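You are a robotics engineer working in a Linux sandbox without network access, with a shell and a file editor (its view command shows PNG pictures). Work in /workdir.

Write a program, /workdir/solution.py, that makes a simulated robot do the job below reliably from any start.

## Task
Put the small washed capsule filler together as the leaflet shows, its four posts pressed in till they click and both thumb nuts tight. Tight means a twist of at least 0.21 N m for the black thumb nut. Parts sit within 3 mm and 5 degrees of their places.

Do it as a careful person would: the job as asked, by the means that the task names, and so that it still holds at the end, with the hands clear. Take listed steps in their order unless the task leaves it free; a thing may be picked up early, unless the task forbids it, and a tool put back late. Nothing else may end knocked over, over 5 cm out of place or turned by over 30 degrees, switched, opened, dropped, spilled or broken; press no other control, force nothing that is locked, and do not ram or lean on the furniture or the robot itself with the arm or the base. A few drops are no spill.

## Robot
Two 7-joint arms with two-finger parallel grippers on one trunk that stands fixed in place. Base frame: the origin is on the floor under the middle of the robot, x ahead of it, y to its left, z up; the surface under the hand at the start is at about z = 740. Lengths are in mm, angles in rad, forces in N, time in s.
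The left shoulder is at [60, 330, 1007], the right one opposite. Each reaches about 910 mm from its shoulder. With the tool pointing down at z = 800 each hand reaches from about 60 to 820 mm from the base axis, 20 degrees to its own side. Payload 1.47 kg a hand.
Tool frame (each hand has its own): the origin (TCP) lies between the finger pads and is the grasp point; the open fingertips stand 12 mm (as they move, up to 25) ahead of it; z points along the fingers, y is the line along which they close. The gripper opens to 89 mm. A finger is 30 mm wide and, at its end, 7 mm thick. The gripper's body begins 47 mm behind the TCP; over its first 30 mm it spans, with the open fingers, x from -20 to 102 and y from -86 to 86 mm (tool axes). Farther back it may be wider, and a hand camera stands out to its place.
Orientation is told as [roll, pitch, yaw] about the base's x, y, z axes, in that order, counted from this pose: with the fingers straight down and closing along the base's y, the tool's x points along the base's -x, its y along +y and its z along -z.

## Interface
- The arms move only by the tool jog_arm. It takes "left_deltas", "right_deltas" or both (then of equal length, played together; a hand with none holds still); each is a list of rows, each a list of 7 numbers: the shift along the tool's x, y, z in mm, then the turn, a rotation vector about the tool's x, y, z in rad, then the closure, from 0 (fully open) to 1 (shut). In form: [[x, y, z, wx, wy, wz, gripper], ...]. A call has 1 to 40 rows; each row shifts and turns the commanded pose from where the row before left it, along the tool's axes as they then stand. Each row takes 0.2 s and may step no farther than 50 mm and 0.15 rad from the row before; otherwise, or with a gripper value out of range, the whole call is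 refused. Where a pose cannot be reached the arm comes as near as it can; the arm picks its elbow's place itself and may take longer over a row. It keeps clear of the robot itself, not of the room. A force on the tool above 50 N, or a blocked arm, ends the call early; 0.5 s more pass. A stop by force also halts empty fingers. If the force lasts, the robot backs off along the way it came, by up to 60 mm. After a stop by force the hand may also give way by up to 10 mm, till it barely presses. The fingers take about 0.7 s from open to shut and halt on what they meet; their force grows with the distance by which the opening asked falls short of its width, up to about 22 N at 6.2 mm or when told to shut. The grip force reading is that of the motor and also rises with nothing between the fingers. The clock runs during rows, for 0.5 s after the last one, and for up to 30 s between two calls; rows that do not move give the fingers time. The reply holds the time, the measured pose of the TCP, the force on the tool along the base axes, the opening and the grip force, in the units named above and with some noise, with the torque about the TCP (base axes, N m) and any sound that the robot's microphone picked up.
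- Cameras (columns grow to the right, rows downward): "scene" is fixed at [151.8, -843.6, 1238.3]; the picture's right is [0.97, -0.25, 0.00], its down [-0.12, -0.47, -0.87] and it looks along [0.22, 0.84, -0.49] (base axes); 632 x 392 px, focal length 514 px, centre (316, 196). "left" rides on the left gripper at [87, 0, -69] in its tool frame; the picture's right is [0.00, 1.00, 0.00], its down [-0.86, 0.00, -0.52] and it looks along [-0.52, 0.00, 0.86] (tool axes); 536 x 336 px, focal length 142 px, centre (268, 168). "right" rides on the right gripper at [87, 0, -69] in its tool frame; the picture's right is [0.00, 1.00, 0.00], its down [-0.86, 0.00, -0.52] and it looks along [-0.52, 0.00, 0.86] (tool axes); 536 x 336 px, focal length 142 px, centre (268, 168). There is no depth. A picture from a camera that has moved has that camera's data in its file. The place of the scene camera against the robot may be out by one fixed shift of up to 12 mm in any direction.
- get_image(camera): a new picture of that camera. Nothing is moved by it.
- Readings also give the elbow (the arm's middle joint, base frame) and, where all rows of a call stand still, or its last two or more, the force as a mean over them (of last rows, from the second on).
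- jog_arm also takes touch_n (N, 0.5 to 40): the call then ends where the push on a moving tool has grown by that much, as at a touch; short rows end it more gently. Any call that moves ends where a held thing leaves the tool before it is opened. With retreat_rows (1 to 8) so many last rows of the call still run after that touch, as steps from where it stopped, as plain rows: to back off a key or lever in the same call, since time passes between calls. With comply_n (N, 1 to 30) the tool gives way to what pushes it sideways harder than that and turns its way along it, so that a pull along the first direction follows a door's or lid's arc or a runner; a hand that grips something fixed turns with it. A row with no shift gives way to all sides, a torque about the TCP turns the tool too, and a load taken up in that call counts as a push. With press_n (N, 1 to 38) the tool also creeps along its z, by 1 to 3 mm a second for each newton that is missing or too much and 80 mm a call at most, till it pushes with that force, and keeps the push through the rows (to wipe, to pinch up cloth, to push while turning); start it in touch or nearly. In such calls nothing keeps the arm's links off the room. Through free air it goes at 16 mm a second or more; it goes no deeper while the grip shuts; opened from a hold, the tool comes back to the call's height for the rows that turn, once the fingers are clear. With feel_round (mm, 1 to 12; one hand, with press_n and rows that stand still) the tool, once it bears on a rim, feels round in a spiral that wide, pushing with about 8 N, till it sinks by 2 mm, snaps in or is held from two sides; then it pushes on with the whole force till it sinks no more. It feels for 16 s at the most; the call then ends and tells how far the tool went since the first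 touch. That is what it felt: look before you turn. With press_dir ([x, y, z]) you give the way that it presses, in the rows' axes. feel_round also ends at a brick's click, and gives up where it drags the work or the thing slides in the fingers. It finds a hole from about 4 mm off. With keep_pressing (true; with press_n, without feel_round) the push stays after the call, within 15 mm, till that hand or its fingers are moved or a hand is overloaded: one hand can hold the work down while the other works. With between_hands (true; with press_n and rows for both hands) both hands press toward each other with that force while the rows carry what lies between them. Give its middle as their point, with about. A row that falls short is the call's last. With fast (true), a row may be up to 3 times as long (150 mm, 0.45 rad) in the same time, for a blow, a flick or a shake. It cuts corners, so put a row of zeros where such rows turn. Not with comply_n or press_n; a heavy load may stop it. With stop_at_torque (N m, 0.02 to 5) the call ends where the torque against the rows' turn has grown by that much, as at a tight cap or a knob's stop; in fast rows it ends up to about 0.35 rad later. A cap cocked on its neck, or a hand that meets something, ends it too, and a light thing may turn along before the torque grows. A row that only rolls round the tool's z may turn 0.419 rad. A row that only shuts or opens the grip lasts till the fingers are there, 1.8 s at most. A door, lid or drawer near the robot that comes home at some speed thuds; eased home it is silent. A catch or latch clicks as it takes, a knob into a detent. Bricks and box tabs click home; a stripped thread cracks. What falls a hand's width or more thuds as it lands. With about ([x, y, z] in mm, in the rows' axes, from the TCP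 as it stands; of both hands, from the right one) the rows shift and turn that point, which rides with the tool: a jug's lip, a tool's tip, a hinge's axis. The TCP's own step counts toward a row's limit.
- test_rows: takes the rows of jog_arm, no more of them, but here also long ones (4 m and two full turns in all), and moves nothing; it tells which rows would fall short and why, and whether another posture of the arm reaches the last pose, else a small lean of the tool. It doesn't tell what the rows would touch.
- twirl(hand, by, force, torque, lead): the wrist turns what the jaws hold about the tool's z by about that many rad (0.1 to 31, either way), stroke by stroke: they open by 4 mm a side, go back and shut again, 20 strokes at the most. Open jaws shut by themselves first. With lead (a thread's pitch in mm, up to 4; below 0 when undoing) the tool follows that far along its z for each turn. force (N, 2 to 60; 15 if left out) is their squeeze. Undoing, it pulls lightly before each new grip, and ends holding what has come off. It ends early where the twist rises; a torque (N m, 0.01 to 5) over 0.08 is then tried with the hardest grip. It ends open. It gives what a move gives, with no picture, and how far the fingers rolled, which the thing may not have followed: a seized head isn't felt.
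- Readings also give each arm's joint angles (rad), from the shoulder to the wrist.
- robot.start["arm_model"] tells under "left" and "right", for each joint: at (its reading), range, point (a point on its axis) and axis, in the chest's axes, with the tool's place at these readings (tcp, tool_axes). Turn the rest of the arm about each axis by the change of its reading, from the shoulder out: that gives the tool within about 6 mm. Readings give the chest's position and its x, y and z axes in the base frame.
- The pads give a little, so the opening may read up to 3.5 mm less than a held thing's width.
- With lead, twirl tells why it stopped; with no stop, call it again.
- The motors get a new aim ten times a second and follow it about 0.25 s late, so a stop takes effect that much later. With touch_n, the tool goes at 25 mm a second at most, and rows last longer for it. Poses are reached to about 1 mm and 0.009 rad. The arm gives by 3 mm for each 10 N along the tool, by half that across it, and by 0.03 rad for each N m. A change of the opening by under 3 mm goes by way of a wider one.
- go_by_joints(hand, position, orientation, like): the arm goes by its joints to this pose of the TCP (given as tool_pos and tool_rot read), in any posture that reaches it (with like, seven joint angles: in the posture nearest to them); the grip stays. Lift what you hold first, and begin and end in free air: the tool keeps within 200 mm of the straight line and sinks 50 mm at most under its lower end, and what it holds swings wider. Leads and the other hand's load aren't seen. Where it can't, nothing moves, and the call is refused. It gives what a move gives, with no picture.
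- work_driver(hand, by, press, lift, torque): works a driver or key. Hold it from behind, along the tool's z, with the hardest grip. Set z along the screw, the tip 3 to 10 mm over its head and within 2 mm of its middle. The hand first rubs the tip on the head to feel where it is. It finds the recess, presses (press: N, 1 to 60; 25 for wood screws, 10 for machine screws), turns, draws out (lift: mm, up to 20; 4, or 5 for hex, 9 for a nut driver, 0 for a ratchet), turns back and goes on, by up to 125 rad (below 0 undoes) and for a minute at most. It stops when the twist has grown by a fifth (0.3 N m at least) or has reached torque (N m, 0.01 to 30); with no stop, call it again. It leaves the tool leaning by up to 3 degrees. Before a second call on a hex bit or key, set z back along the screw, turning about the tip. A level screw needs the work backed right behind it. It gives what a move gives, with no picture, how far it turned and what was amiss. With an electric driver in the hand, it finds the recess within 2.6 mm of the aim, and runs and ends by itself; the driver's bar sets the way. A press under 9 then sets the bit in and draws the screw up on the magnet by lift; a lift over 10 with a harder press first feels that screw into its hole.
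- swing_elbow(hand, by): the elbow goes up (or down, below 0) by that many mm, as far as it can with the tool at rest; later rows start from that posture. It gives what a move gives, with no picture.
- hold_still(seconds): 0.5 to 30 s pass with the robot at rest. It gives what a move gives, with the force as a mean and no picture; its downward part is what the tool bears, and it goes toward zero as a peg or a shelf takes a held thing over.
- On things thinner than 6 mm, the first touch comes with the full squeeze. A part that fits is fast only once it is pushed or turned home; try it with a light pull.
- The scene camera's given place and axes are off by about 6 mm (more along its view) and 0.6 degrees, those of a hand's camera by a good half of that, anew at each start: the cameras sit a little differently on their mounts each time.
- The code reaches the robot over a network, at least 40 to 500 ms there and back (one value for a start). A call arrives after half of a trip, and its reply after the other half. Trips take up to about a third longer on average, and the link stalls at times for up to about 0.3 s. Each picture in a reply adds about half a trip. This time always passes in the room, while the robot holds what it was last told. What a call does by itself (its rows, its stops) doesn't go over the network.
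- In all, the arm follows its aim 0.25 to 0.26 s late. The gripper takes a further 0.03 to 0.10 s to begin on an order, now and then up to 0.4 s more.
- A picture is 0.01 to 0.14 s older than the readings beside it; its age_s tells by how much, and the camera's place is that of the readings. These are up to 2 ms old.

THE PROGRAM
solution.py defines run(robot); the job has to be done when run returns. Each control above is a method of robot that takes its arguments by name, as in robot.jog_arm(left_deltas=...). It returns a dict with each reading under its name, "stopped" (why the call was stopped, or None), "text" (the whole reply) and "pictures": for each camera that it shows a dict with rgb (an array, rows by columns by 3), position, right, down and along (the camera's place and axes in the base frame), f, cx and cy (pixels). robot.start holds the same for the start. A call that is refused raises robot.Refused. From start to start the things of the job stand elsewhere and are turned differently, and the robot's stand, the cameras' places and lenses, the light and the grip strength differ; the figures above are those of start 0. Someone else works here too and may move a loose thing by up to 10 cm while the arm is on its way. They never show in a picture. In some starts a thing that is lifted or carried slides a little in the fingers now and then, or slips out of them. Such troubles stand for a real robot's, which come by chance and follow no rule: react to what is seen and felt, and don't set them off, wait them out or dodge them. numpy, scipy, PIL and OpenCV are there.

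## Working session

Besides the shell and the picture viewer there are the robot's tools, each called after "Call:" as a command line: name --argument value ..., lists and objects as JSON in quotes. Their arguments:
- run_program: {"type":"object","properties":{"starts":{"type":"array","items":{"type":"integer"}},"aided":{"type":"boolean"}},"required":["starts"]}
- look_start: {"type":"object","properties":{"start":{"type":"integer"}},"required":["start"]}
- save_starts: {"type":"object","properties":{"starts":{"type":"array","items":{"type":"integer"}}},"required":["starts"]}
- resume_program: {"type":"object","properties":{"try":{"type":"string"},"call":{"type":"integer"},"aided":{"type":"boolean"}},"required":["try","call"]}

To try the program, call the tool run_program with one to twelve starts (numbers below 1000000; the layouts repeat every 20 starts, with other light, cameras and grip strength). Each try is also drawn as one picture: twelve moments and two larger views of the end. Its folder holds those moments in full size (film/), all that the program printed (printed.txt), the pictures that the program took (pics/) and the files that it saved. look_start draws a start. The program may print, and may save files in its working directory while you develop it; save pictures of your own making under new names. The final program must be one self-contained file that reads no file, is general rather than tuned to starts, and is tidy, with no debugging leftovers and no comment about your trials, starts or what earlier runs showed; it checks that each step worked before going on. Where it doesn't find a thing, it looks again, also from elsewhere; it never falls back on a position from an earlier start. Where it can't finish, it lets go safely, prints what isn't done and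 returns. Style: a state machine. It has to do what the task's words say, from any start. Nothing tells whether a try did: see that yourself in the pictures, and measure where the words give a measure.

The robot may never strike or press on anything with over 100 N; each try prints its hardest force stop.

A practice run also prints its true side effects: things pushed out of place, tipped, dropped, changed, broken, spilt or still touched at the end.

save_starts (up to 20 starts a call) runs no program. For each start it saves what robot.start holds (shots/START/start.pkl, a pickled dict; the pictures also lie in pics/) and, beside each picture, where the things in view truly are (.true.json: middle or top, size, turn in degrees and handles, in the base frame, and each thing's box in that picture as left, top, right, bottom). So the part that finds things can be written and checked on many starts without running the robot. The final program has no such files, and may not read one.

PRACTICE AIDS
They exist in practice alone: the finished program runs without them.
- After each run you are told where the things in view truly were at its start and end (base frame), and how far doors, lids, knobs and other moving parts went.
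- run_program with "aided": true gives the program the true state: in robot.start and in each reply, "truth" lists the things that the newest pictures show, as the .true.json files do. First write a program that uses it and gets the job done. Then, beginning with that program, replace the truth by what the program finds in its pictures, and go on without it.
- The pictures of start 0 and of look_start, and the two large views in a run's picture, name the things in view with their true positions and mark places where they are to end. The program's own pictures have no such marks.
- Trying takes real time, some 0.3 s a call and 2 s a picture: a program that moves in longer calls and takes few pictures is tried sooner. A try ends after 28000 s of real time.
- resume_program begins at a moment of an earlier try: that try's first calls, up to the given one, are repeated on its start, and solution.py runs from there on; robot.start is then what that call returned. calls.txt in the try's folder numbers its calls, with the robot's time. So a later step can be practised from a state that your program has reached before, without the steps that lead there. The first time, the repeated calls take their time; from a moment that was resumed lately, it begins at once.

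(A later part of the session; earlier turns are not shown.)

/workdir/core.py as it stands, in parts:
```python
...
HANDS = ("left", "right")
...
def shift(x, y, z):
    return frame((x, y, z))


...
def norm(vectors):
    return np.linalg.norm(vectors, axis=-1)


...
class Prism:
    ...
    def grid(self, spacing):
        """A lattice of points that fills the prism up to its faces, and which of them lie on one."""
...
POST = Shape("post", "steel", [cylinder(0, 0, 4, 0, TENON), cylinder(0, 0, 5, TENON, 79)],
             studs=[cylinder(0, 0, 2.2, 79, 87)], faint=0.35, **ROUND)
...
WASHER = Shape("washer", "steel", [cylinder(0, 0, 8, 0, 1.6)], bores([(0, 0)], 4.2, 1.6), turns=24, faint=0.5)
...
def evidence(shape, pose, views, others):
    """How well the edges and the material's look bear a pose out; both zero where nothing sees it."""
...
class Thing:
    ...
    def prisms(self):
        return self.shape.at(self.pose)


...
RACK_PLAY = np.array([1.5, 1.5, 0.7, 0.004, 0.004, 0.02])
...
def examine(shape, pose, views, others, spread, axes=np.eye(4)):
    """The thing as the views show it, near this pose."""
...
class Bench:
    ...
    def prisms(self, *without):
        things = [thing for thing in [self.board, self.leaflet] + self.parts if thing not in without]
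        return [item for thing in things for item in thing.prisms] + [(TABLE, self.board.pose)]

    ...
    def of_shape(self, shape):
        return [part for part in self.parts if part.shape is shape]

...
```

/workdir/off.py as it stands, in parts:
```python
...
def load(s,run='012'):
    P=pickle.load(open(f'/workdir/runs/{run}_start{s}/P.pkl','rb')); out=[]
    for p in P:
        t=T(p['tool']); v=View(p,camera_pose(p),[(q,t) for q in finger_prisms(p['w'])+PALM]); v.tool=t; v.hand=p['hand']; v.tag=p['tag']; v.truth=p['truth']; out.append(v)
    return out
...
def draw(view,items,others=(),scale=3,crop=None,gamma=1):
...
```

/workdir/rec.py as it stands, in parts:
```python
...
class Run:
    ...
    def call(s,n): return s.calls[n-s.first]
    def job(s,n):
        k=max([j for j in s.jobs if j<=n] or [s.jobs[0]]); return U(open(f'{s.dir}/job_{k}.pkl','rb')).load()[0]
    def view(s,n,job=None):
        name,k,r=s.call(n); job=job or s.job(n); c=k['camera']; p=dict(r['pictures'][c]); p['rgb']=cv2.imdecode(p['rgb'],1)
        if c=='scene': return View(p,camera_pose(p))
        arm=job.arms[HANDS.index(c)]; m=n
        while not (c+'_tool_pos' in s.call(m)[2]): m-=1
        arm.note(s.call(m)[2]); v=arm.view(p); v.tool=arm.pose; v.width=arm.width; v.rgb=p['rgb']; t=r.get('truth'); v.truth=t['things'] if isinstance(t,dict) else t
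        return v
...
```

```bash
cd /workdir; ./L 014_start4 0 270 "jog" | grep -v "CHOOSE\|APPROACH\|PICK\|CARRY\|SEAT\|CHECK\|seen\|load shift" | head -60; python3 - <<'E'
from rec import *
ims=[]
R=Run('014_start1'); J=R.job(97)
part=min(J.bench.of_shape(POST),key=lambda p:norm(p.middle-(345,-145,795)))
V=[R.view(n) for n in (102,104)]
for v in V:
    ims.append(draw(v,[(POST,part.pose)],scale=5,crop=45)); ims.append(draw(v,[(POST,shift(0,0,1000)@part.pose)][:0]+[(WASHER,part.pose)],scale=5,crop=45))
    print(evidence(POST,part.pose,[v],J.bench.prisms(part)))
t=examine(POST,part.pose,V,J.bench.prisms(part),2*RACK_PLAY); print(t.merit,t.middle)
grid(ims,cols=4,scale=.85)
E
```

```text
[0 0s] FIND_BOARD
[0 0s] CALIBRATE
[17 17s] test right hand would fall short: row 4, 5 (row 4: the arm is stretched; short by 20.0 mm and 0.052 rad; no clear posture reaches the last pose from here)
[23 28s] test right hand would fall short: row 2, 3 (row 2: joint 1 at its end (1 is at the shoulder); short by 31.0 mm and 0.419 rad; another posture of the arm reaches the 
[29 34s] SURVEY
[57 55s] test right hand would fall short: row 1, 2, 3 (row 1: joint 1 at its end (1 is at the shoulder); short by 13.0 mm and 0.052 rad; another posture of the arm reaches t
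[58 55s] test right hand would fall short: row 1, 2, 3 (row 1: joint 1 at its end (1 is at the shoulder); short by 19.0 mm and 0.087 rad; another posture of the arm reaches t
[59 55s] test right hand would fall short: row 1, 2, 3 (row 1: joint 1 at its end (1 is at the shoulder); short by 12.0 mm and 0.07 rad; another posture of the arm reaches th
[60 55s] test right hand would fall short: row 1, 2 (row 1: joint 1 at its end (1 is at the shoulder); short by 105.0 mm and 0.349 rad; another posture of the arm reaches the
[61 55s] test right hand would fall short: row 2, 3, 4 (row 2: joint 1 at its end (1 is at the shoulder); short by 57.0 mm and 0.384 rad; another posture of the arm reaches t
[62 55s] test right hand would fall short: row 2, 3, 4 (row 2: joint 1 at its end (1 is at the shoulder); short by 73.0 mm and 0.541 rad; another posture of the arm reaches t
[63 55s] test right hand would fall short: row 2, 3 (row 2: joint 1 at its end (1 is at the shoulder); short by 80.0 mm and 0.0 rad; another posture of the arm reaches the la
[64 55s] test right hand would fall short: row 1, 2, 3 (row 1: joint 1 at its end (1 is at the shoulder); short by 6.0 mm and 0.017 rad; another posture of the arm reaches th
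[65 55s] test right hand would fall short: row 2, 3 (row 2: joint 1 at its end (1 is at the shoulder); short by 42.0 mm and 0.052 rad; another posture of the arm reaches the 
[66 55s] test right hand would fall short: row 2, 3 (row 2: joint 1 at its end (1 is at the shoulder); short by 11.0 mm and 0.017 rad; another posture of the arm reaches the 
[67 55s] test right hand would fall short: row 3 (row 3: joint 1 at its end (1 is at the shoulder); short by 20.0 mm and 0.0 rad; another posture of the arm reaches the last 
[68 55s] test right hand would fall short: row 1, 2, 3 (row 1: joint 1 at its end (1 is at the shoulder); short by 31.0 mm and 0.07 rad; another posture of the arm reaches th
[69 55s] test right hand would fall short: row 2, 3 (row 2: joint 1 at its end (1 is at the shoulder); short by 82.0 mm and 0.14 rad; another posture of the arm reaches the l
[70 55s] test right hand would fall short: row 2, 3 (row 2: joint 1 at its end (1 is at the shoulder); short by 40.0 mm and 0.035 rad; another posture of the arm reaches the 
[71 55s] test right hand would fall short: row 2, 3 (row 2: joint 1 at its end (1 is at the shoulder); short by 124.0 mm and 0.297 rad; another posture of the arm reaches the
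[72 55s] test right hand would fall short: row 2, 3 (row 2: joint 1 at its end (1 is at the shoulder); short by 167.0 mm and 0.506 rad; another posture of the arm reaches the
[73 55s] test right hand would fall short: row 3 (row 3: joint 1 at its end (1 is at the shoulder); short by 10.0 mm and 0.0 rad; another posture of the arm reaches the last 
[74 55s] test right hand would fall short: row 1, 2, 3 (row 1: joint 1 at its end (1 is at the shoulder); short by 13.0 mm and 0.052 rad; another posture of the arm reaches t
[75 55s] test right hand would fall short: row 2, 3, 4 (row 2: joint 1 at its end (1 is at the shoulder); short by 121.0 mm and 0.14 rad; another posture of the arm reaches t
[76 55s] test right hand would fall short: row 2, 3, 4 (row 2: joint 1 at its end (1 is at the shoulder); short by 113.0 mm and 0.192 rad; another posture of the arm reaches 
[77 55s] test right hand would fall short: row 2, 3, 4 (row 2: joint 1 at its end (1 is at the shoulder); short by 132.0 mm and 0.07 rad; another posture of the arm reaches t
[78 55s] test right hand would fall short: row 2, 3, 4 (row 2: joint 1 at its end (1 is at the shoulder); short by 118.0 mm and 0.244 rad; another posture of the arm reaches 
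[79 55s] test right hand would fall short: row 1, 2, 3, 4 (row 1: joint 1 at its end (1 is at the shoulder); short by 6.0 mm and 0.0 rad; another posture of the arm reaches t
[80 55s] test right hand would fall short: row 2, 3, 4 (row 2: joint 1 at its end (1 is at the shoulder); short by 131.0 mm and 0.332 rad; another posture of the arm reaches 
[81 55s] test right hand would fall short: row 1, 2, 3 (row 1: joint 1 at its end (1 is at the shoulder); short by 91.0 mm and 0.192 rad; another posture of the arm reaches t
[82 55s] test right hand would fall short: row 1, 2, 3 (row 1: joint 1 at its end (1 is at the shoulder); short by 92.0 mm and 0.244 rad; another posture of the arm reaches t
[83 55s] test right hand would fall short: row 1, 2, 3, 4 (row 1: joint 1 at its end (1 is at the shoulder); short by 28.0 mm and 0.087 rad; another posture of the arm reache
[90 64s] stock [484.61 110.16 738.26] leaflet [714.58 125.6 745.42] -0.24 bas1.38 lon1.66 mid1.27 cap1.61 gua1.09 tam0.94 scr0.48 pos0.65 pos0.63 pos0.53 pos0.53 was0.51 was0.72
[90 64s] cand ejector plate m1.12 [579.53 335.43 765.37] yaw-0.1 tilt6.8 err[-0.47 0.43 -6.63] tt 0
[90 64s] cand thumb nut m1.23 [455.57 -245.79 746.29] yaw1.2 tilt0.1 
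[90 64s] cand thumb nut m1.10 [298.99 -130.83 746.77] yaw7.2 tilt0.1 
[90 64s] cand thumb nut m0.80 [720.34 61.69 769.94] yaw-8.5 tilt0.0 
[90 64s] cand thumb nut m0.79 [729.74 59.88 787.39] yaw1.3 tilt89.9 
[90 64s] cand thumb nut m0.73 [274.14 -2.83 751.37] yaw-4.5 tilt90.2 
[97 102s] cand thumb nut m1.10 [298.99 -130.68 747.73] yaw-32.6 tilt0.1 
[97 102s] confirm True thumb nut m1.10 [298.99 -130.68 747.73] yaw-32.6 tilt0.1 
[97 102s] cand spring m1.01 [721.78 41.12 780.17] yaw-3.8 tilt90.0 
[97 102s] cand spring m0.82 [601.9 255.1 757.92] yaw-178.7 tilt90.0 
[97 102s] cand spring m0.71 [477.52 358.48 783.38] yaw23.1 tilt0.2 
[97 102s] cand spring m0.70 [477.42 173.99 769.12] yaw88.5 tilt90.0 
[97 102s] cand spring m0.67 [729.27 112.89 777.51] yaw-22.7 tilt0.0 
[97 102s] cand spring m0.67 [600.57 405.81 776.9] yaw5.5 tilt0.1 
[97 102s] cand spring m0.66 [360.47 389.5 781.57] yaw0.1 tilt90.0 
[104 124s] cand spring m0.46 [601.46 260.84 770.6] yaw-11.3 tilt0.5 
[104 124s] confirm False spring m0.82 [601.9 255.1 757.92] yaw-178.7 tilt90.0 
[110 128s] cand spring m0.39 [490.6 346.46 782.29] yaw62.7 tilt90.0 
[110 128s] confirm False spring m0.71 [477.52 358.48 783.38] yaw23.1 tilt0.2 
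[118 137s] cand spring m0.32 [483.09 187.38 777.96] yaw7.1 tilt0.0 
[118 137s] confirm False spring m0.70 [477.42 173.99 769.12] yaw88.5 tilt90.0 
[125 144s] cand spring m0.22 [717.27 119.98 748.32] yaw-12.4 tilt0.2 
[125 144s] confirm False spring m0.67 [729.27 112.89 777.51] yaw-22.7 tilt0.0 
[131 148s] cand spring m0.51 [600.35 410.92 774.93] yaw91.3 tilt90.0 
[131 148s] confirm False spring m0.67 [600.57 405.81 776.9] yaw5.5 tilt0.1 
[137 153s] cand spring m0.77 [382.6 374.4 777.8] yaw93.0 tilt90.1 
[137 153s] confirm True spring m0.77 [382.6 374.4 777.8] yaw93.0 tilt90.1 
(np.float64(0.47344762997108136), np.float64(0.4056566655635834))
(np.float64(0.374475826628663), np.float64(0.09959415346384048))
0.2697789334395197 [ 346.06 -144.59  796.65]
```

View /workdir/v/a.png

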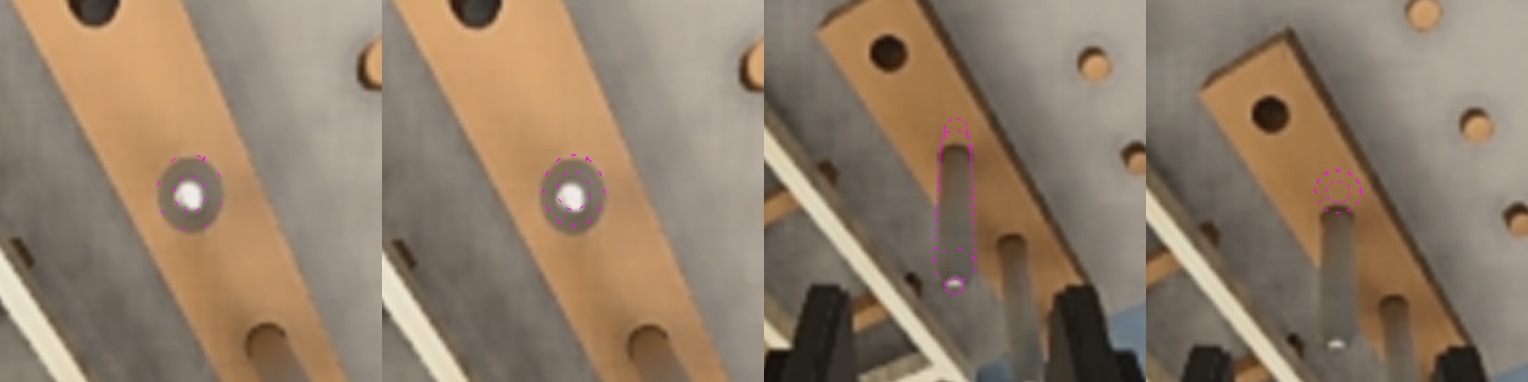

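```bash
cd /workdir; python3 - <<'E'
from rec import *
R=Run('014_start4')
am=R.calls[0][2]['arm_model']
for h in HANDS:
    print(h,[ (k,type(v).__name__) for k,v in am[h].items()])
    for j in am[h]['joints']: print(j)
for n in list(range(1,135)):
    c=R.call(n)
    if c[0]=='jog_arm' and 'right_deltas' in c[1]: print(n,np.array(c[2]['right_tool_pos']).round(),np.round(c[2]['right_tool_rot'][2],2),np.array(c[2]['right_joint angles']),np.array(c[2]['right_elbow']).round())
print(R.call(57)[2]['text'] if 'text' in R.call(57)[2] else R.call(57)[2])
E
```

```text
left [('at', 'list'), ('range', 'list'), ('point', 'list'), ('axis', 'list'), ('slides', 'list'), ('tcp', 'list'), ('tool_axes', 'list')]Traceback (most recent call last):
  File "<stdin>", line 6, in <module>
KeyError: 'joints'
```

```bash
cd /workdir; python3 - <<'E'
from rec import *
R=Run('014_start4')
am=R.calls[0][2]['arm_model']
for h in HANDS:
    for k,v in am[h].items(): print(h,k,v)
for n in list(range(1,135)):
    c=R.call(n)
    if c[0]=='jog_arm' and 'right_deltas' in c[1]: print(n,np.array(c[2]['right_tool_pos']).round(),np.round(c[2]['right_tool_rot'][2],2),np.array(c[2]['right_joint angles']),np.array(c[2]['right_elbow']).round())
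print(R.call(57)[2])
E
```

```text
left at [0.59202, -0.51156, -0.27262, 2.11115, -0.1323, 1.52646, -2.78223]
left range [[-3.05433, 3.05433], [-2.02458, 2.05949], [-3.05433, 3.05433], [-0.05236, 3.15905], [-3.05433, 3.05433], [-1.65806, 3.10669], [-3.05433, 3.05433]]
left point [[60.0, 330.0, 0.0], [60.0, 330.0, 0.0], [-59.0, 410.0, 255.5], [-14.5, 397.2, 280.3], [312.6, 285.4, 341.8], [312.6, 285.4, 341.8], [383.8, 258.7, 244.8]]
left axis [[0.0, 0.0, -1.0], [0.558, 0.8298, 0.0], [0.4062, -0.2731, -0.872], [0.3426, 0.9302, -0.1318], [-0.9354, 0.3508, 0.0443], [0.3512, 0.9363, 0.0], [0.0, 0.0, 1.0]]
left slides [False, False, False, False, False, False, False]
left tcp [383.8, 258.7, 95.0]
left tool_axes [[-1.0, -0.0005, 0.0], [-0.0005, 1.0, 0.0], [0.0, 0.0, -1.0]]
right at [1.45316, -0.35901, -0.90635, 2.15967, -0.29863, 1.22382, -2.45865]
right range [[-3.05433, 3.05433], [-2.02458, 2.05949], [-3.05433, 3.05433], [-0.05236, 3.15905], [-3.05433, 3.05433], [-1.65806, 3.10669], [-3.05433, 3.05433]]
right point [[60.0, -330.0, 0.0], [60.0, -330.0, 0.0], [47.9, -432.2, 274.3], [92.5, -407.0, 285.7], [376.2, -205.4, 238.9], [376.2, -205.4, 238.9], [435.2, -157.4, 142.0]]
right axis [[0.0, 0.0, 1.0], [-0.9931, 0.1173, 0.0], [-0.0412, -0.3489, 0.9363], [-0.5259, 0.8043, 0.2765], [0.7293, 0.5938, -0.3399], [-0.6314, 0.7755, -0.0001], [0.0002, 0.0, -1.0]]
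right slides [False, False, False, False, False, False, False]
right tcp [435.2, -157.4, -7.8]
right tool_axes [[-1.0, -0.0005, -0.0002], [-0.0005, 1.0, 0.0], [0.0002, 0.0, -1.0]]
1 [ 327. -482. 1021.] -0.9 [ 0.66 -0.98 -0.79  2.37 -0.63  1.58 -2.1 ] [ -93. -496. 1202.]
20 [436.  64. 873.] 0.38 [ 2.86 -0.62 -2.    1.97 -0.44  0.84 -2.48] [ 252. -335. 1236.]
21 [435.  58. 855.] 0.38 [ 2.86 -0.64 -2.02  2.   -0.47  0.8  -2.47] [ 256. -339. 1230.]
25 [382.  88. 844.] -1.22 [ 3.06 -0.36 -2.2   2.29 -0.92  0.33 -0.27] [ 194. -297. 1271.]
28 [363.  39. 859.] -2.1 [ 2.87 -0.46 -1.91  2.14 -0.56  0.92  0.24] [ 215. -323. 1261.]
31 [ 340. -360.  869.] -1.31 [ 1.07 -1.18 -1.12  2.73 -1.01  1.37 -1.13] [ -24. -583. 1143.]
34 [ 482. -364.  873.] -1.31 [ 1.58 -0.98 -1.44  2.27 -1.03  1.29 -1.16] [ 115. -570. 1176.]
37 [ 620. -360.  871.] -1.3 [ 2.09 -1.03 -1.73  1.71 -1.04  1.37 -1.28] [ 230. -526. 1152.]
40 [ 640. -194.  871.] -1.05 [ 2.49 -1.07 -1.77  1.55 -1.07  1.4  -1.28] [ 300. -448. 1138.]
43 [ 504. -191.  873.] -1.04 [ 2.11 -0.97 -1.54  2.12 -1.03  1.3  -1.08] [ 227. -512. 1173.]
46 [ 377. -179.  870.] -0.79 [ 1.85 -1.02 -1.28  2.52 -1.02  1.29 -1.12] [ 177. -546. 1172.]
49 [391.  -3. 872.] -0.52 [ 2.58 -0.93 -1.56  2.12 -0.99  1.25 -1.15] [ 286. -413. 1185.]
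52 [519. -15. 871.] -0.78 [ 2.73 -0.97 -1.77  1.75 -0.99  1.31 -1.16] [ 307. -380. 1166.]
55 [641. -35. 872.] -1.05 [ 2.97 -1.09 -1.94  1.22 -0.99  1.44 -1.18] [ 332. -329. 1123.]
85 [ 328. -481. 1019.] -0.9 [ 1.03 -1.33 -0.83  2.33 -0.86  1.88 -1.81] [ -48. -586. 1111.]
{'stopped': None, 'right hand would fall short': 'row 1, 2, 3 (row 1: joint 1 at its end (1 is at the shoulder); short by 13.0 mm and 0.052 rad; another posture of the arm reaches the last pose)', 'truth': [{'name': 'coil spring', 'centre': [446.0, 144.0, 762.0], 'size': [15.0, 15.0, 20.0], 'yaw': 118.0, 'tilt': 0, 'foot_top_z': [752.0, 772.0]}, {'name': 'coil spring', 'centre': [312.0, 201.0, 747.0], 'size': [15.0, 15.0, 20.0], 'yaw': 93.0, 'tilt': 90, 'foot_top_z': [738.0, 757.0]}, {'name': 'coil spring', 'centre': [508.0, -47.0, 762.0], 'size': [15.0, 15.0, 20.0], 'yaw': 48.0, 'tilt': 0, 'foot_top_z': [752.0, 772.0]}, {'name': 'coil spring', 'centre': [435.0, -20.0, 762.0], 'size': [15.0, 15.0, 20.0], 'yaw': -88.0, 'tilt': 0, 'foot_top_z': [752.0, 772.0]}, {'name': 'ejector plate', 'centre': [580.0, 335.0, 772.0], 'size': [164.0, 58.0, 17.0], 'yaw': -90.0, 'tilt': 0, 'foot_top_z': [764.0, 781.0]}, {'name': 'long hole plate', 'centre': [385.0, 110.0, 770.0], 'size': [252.0, 58.0, 12.0], 'yaw': -90.0, 'tilt': 0, 'foot_top_z': [764.0, 776.0]}, {'name': 'small middle plate', 'centre': [375.0, 335.0, 768.0], 'size': [164.0, 58.0, 8.0], 'yaw': -90.0, 'tilt': 0, 'foot_top_z': [764.0, 772.0]}, {'name': 'small capping plate', 'centre': [477.0, 335.0, 769.0], 'size': [164.0, 58.0, 10.0], 'yaw': -90.0, 'tilt': 0, 'foot_top_z': [764.0, 774.0]}, {'name': 'small guard frame', 'centre': [370.0, -115.0, 770.0], 'size': [164.0, 58.0, 12.0], 'yaw': -90.0, 'tilt': 0, 'foot_top_z': [764.0, 776.0]}, {'name': 'steel washer',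 'centre': [547.0, -55.0, 761.0], 'size': [16.0, 16.0, 2.0], 'yaw': -90.0, 'tilt': 0, 'foot_top_z': [760.0, 761.0]}, {'name': 'steel washer', 'centre': [547.0, -95.0, 761.0], 'size': [16.0, 16.0, 2.0], 'yaw': -90.0, 'tilt': 0, 'foot_top_z': [760.0, 761.0]}, {'name': 'small blue tamper', 'centre': [610.0, -115.0, 770.0], 'size': [108.0, 40.0, 36.0], 'yaw': -90.0, 'tilt': 0, 'foot_top_z': [752.0, 788.0]}, {'name': 'white scraper card', 'centre': [625.0, 110.0, 779.0], 'size': [70.0, 8.0, 54.0], 'yaw': -90.0, 'tilt': 0, 'foot_top_z': [752.0, 806.0]}, {'name': 'guide post', 'centre': [445.0, -55.0, 795.0], 'size': [10.0, 10.0, 87.0], 'yaw': -90.0, 'tilt': 0, 'foot_top_z': [752.0, 839.0]}, {'name': 'guide post', 'centre': [445.0, -95.0, 795.0], 'size': [10.0, 10.0, 87.0], 'yaw': -90.0, 'tilt': 0, 'foot_top_z': [752.0, 839.0]}, {'name': 'guide post', 'centre': [445.0, -135.0, 795.0], 'size': [10.0, 10.0, 87.0], 'yaw': -90.0, 'tilt': 0, 'foot_top_z': [752.0, 839.0]}], 'pictures': {}}
```

```bash
cd /workdir; python3 - <<'E'
from rec import *
for nm,h,st in (('014_start4','left',12),('014_start0','right',7),('014_start1','right',9)):
    R=Run(nm); print(nm,h,np.array(R.calls[0][2][h+'_joint angles']))
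    L=[(n,c) for n,c in enumerate(R.calls) if c[0]=='jog_arm' and h+'_deltas' in c[1]]
    for n,c in L[::st][:12]: print(' ',n,np.array(c[2][h+'_tool_pos']).round(),np.round(c[2][h+'_tool_rot'][2],2),np.array(c[2][h+'_joint angles']),np.array(c[2][h+'_elbow']).round())
import pickle
for s in range(0,20):
    st=pickle.load(open(f'shots/{s}/start.pkl','rb')); print(s,*[np.array(st[h+'_tool_pos']).round() for h in HANDS],*[np.array(st[h+'_joint angles'])[:3].round(1) for h in HANDS])
E
```

```text
014_start4 left [ 0.59 -0.51 -0.27  2.11 -0.13  1.53 -2.78]
  3 [456. 148. 838.] -0.18 [ 0.65  0.29 -0.27  2.04  0.15  1.13 -3.03] [ 173.  260. 1272.]
  100 [665. 317. 804.] 0.78 [ 0.1   0.64 -0.1   1.63  0.08  0.87 -2.38] [ 276.  314. 1208.]
  130 [474. 489. 824.] 2.62 [ 0.15  0.16 -0.52  2.33  0.12  0.68 -0.98] [ 155.  343. 1289.]
  153 [562. 179. 843.] 0.78 [ 0.55  0.33 -0.26  2.01  0.1   0.8  -2.13] [ 190.  269. 1272.]
  165 [542. 179. 856.] 0.81 [ 0.45  0.26 -0.15  2.05  0.02  0.83 -2.04] [ 175.  281. 1277.]
  178 [569. 178. 822.] 0.81 [ 0.43  0.37 -0.13  2.02 -0.01  0.71 -2.02] [ 207.  272. 1261.]
  196 [445. -96. 836.] 0.26 [ 0.74  0.48  0.12  1.78 -0.11  0.87 -1.96] [ 190.  201. 1240.]
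  209 [535. 178. 840.] 0.8 [ 0.4   0.25 -0.09  2.12  0.02  0.75 -2.04] [ 177.  285. 1279.]
  227 [ 446. -135.  835.] 0.26 [ 0.72  0.59  0.18  1.62 -0.09  0.93 -1.95] [ 207.  187. 1222.]
  240 [571.  38. 835.] 0.54 [ 0.47  0.52  0.07  1.73 -0.07  0.87 -2.03] [ 231.  240. 1236.]
  258 [ 444. -175.  861.] 0.27 [ 0.77  0.68  0.21  1.41 -0.15  1.08 -1.87] [ 213.  165. 1204.]
  277 [581. 334. 780.] 1.56 [ 0.2   0.46 -0.2   2.01  0.03  0.7  -1.58] [ 235.  307. 1246.]
014_start0 right [ 1.25 -0.84 -0.69  2.2  -0.49  1.64 -2.43]
  1 [ 328. -481. 1021.] -0.9 [ 0.72 -1.02 -0.81  2.36 -0.67  1.62 -2.05] [ -86. -513. 1191.]
  37 [ 425. -455.  861.] -0.79 [-1.88  1.23  1.79  2.4  -1.19  1.46 -1.82] [  25. -607. 1114.]
  58 [580. -88. 861.] -0.26 [-0.53  1.1   1.42  1.67 -1.1   1.4  -1.82] [ 315. -420. 1134.]
  79 [345. -79. 802.] -1.57 [-0.84  0.81  1.54  2.48 -1.05  0.98 -0.09] [ 241. -453. 1210.]
  94 [ 345. -156.  834.] -1.57 [-1.28  0.89  1.8   2.63 -1.02  1.07 -0.28] [ 173. -526. 1199.]
  102 [463.  82. 844.] -1.31 [-0.04  0.94  1.2   1.63 -0.95  1.3  -0.47] [ 309. -290. 1161.]
  109 [462.  82. 838.] -1.3 [-0.03  0.92  1.16  1.63 -0.92  1.28 -0.5 ] [ 308. -288. 1166.]
  116 [464.  79. 797.] -1.28 [ 0.01  0.96  1.07  1.64 -0.95  1.21 -0.51] [ 314. -279. 1152.]
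  133 [458.  74. 884.] -1.31 [-0.12  0.81  1.22  1.71 -0.83  1.24 -0.53] [ 287. -307. 1196.]
  142 [502.  -6. 888.] -1.05 [-0.38  0.82  1.32  1.78 -0.84  1.25 -0.92] [ 288. -366. 1196.]
  152 [462.  60. 842.] -0.79 [-0.09  0.88  1.19  1.72 -0.97  1.28 -0.96] [ 300. -305. 1180.]
  164 [423. -91. 861.] -1.56 [-0.89  0.61  1.55  2.29 -0.76  0.99 -0.44] [ 207. -427. 1248.]
014_start1 right [ 1.41 -0.56 -0.83  2.15 -0.41  1.42 -2.41]
  1 [ 330. -479. 1021.] -0.9 [ 0.71 -1.   -0.8   2.36 -0.65  1.6  -2.06] [ -89. -508. 1195.]
  41 [ 575. -216.  859.] -0.52 [-0.03  0.33  0.26  1.96 -0.11  0.87 -2.32] [ 201. -320. 1266.]
  68 [295. 266. 860.] -0.52 [ 0.92  0.72  0.39  1.37 -0.28  1.1  -1.27] [ 185. -132. 1193.]
  87 [ 345. -104.  861.] -2.09 [ 0.68 -0.18 -0.01  2.57  0.    0.76 -0.38] [  60. -332. 1305.]
  100 [ 300. -222.  884.] -2.09 [ 0.49 -0.65 -0.07  2.85 -0.05  0.93 -0.59] [ -59. -398. 1271.]
  120 [ 290. -106.  898.] -1.04 [ 0.83 -0.52 -0.12  2.76  0.07  0.78 -1.42] [  -3. -408. 1290.]
  134 [288. -95. 900.] -1.57 [ 0.7  -0.47  0.09  2.71  0.07  0.82 -0.83] [  -9. -382. 1290.]
  146 [292. -93. 908.] -2.09 [ 0.59 -0.47  0.2   2.67  0.13  0.86 -0.36] [ -16. -372. 1293.]
  159 [203. -89. 890.] 3.14 [ 0.51 -0.65  0.53  2.77  0.37  0.99  0.73] [ -76. -379. 1272.]
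  173 [ 294. -196.  890.] -1.57 [ 0.53 -0.63 -0.01  2.83 -0.    0.94 -1.05] [ -50. -396. 1274.]
  185 [ 270. -112.  907.] -0.27 [ 0.87 -0.65  0.08  2.84 -0.27  0.81 -1.78] [ -33. -430. 1270.]
  199 [259. -98. 889.] 0.0 [ 1.02 -0.43 -0.21  2.68  0.    0.93 -2.31] [  28. -397. 1293.]
0 [ 460.   48. 1001.] [ 368. -281. 1078.] [0.5 0.  0.1] [ 1.2 -0.8 -0.7]
1 [ 433.  163. 1013.] [ 416. -202. 1044.] [ 0.7 -0.2 -0.2] [ 1.4 -0.6 -0.8]
2 [ 428.  176. 1001.] [ 424. -185. 1058.] [ 0.7 -0.3 -0.3] [ 1.4 -0.5 -0.8]
3 [ 456.   82. 1001.] [ 396. -240. 1066.] [ 0.5 -0.   0.1] [ 1.3 -0.7 -0.8]
4 [ 384.  259. 1102.] [ 435. -157.  999.] [ 0.6 -0.5 -0.3] [ 1.5 -0.4 -0.9]
5 [460.  48. 974.] [ 388. -252. 1094.] [0.5 0.1 0.2] [ 1.3 -0.7 -0.7]
6 [462.  32. 974.] [ 459. -447. 1039.] [0.4 0.1 0.2] [-1.4 -0.4  0.9]
7 [ 433.  162. 1053.] [ 359. -156. 1088.] [ 0.7 -0.2 -0.2] [ 1.  -0.5 -0.4]
8 [ 447.  119. 1026.] [ 429. -254. 1027.] [ 0.9 -0.1 -0.4] [ 1.5 -0.8 -1. ]
9 [ 444.  130. 1027.] [ 437. -304. 1014.] [ 0.9 -0.2 -0.3] [ 1.2 -0.6 -0.9]
10 [ 457.   73. 1046.] [ 373. -274. 1073.] [ 0.5 -0.   0.1] [ 1.3 -0.8 -0.7]
11 [ 442.  137. 1064.] [ 394. -243. 1082.] [ 1.  -0.2 -0.4] [ 1.3 -0.7 -0.7]
12 [ 421.  192. 1012.] [ 425. -183. 1009.] [ 0.7 -0.3 -0.3] [ 1.4 -0.5 -0.9]
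13 [ 385.   72. 1061.] [ 386. -255. 1098.] [ 0.7 -0.2 -0. ] [ 1.3 -0.7 -0.7]
14 [ 424.  185. 1019.] [ 484. -226. 1007.] [ 0.7 -0.3 -0.3] [ 1.8 -0.6 -1.2]
15 [ 441.  139. 1058.] [ 470. -356. 1008.] [ 0.8 -0.2 -0.3] [ 1.3 -0.6 -1.1]
16 [ 448.  115. 1040.] [ 388. -253. 1054.] [ 0.5 -0.1  0. ] [ 1.3 -0.7 -0.7]
17 [ 386.   68. 1095.] [ 375. -271. 1069.] [ 0.7 -0.2 -0. ] [ 1.2 -0.8 -0.7]
18 [ 451.  105. 1043.] [ 460. -305. 1048.] [ 0.5 -0.1  0. ] [ 1.1 -0.5 -0.9]
19 [ 451.  104. 1044.] [ 435. -305. 1054.] [ 0.5 -0.1  0. ] [ 1.1 -0.6 -0.8]
```

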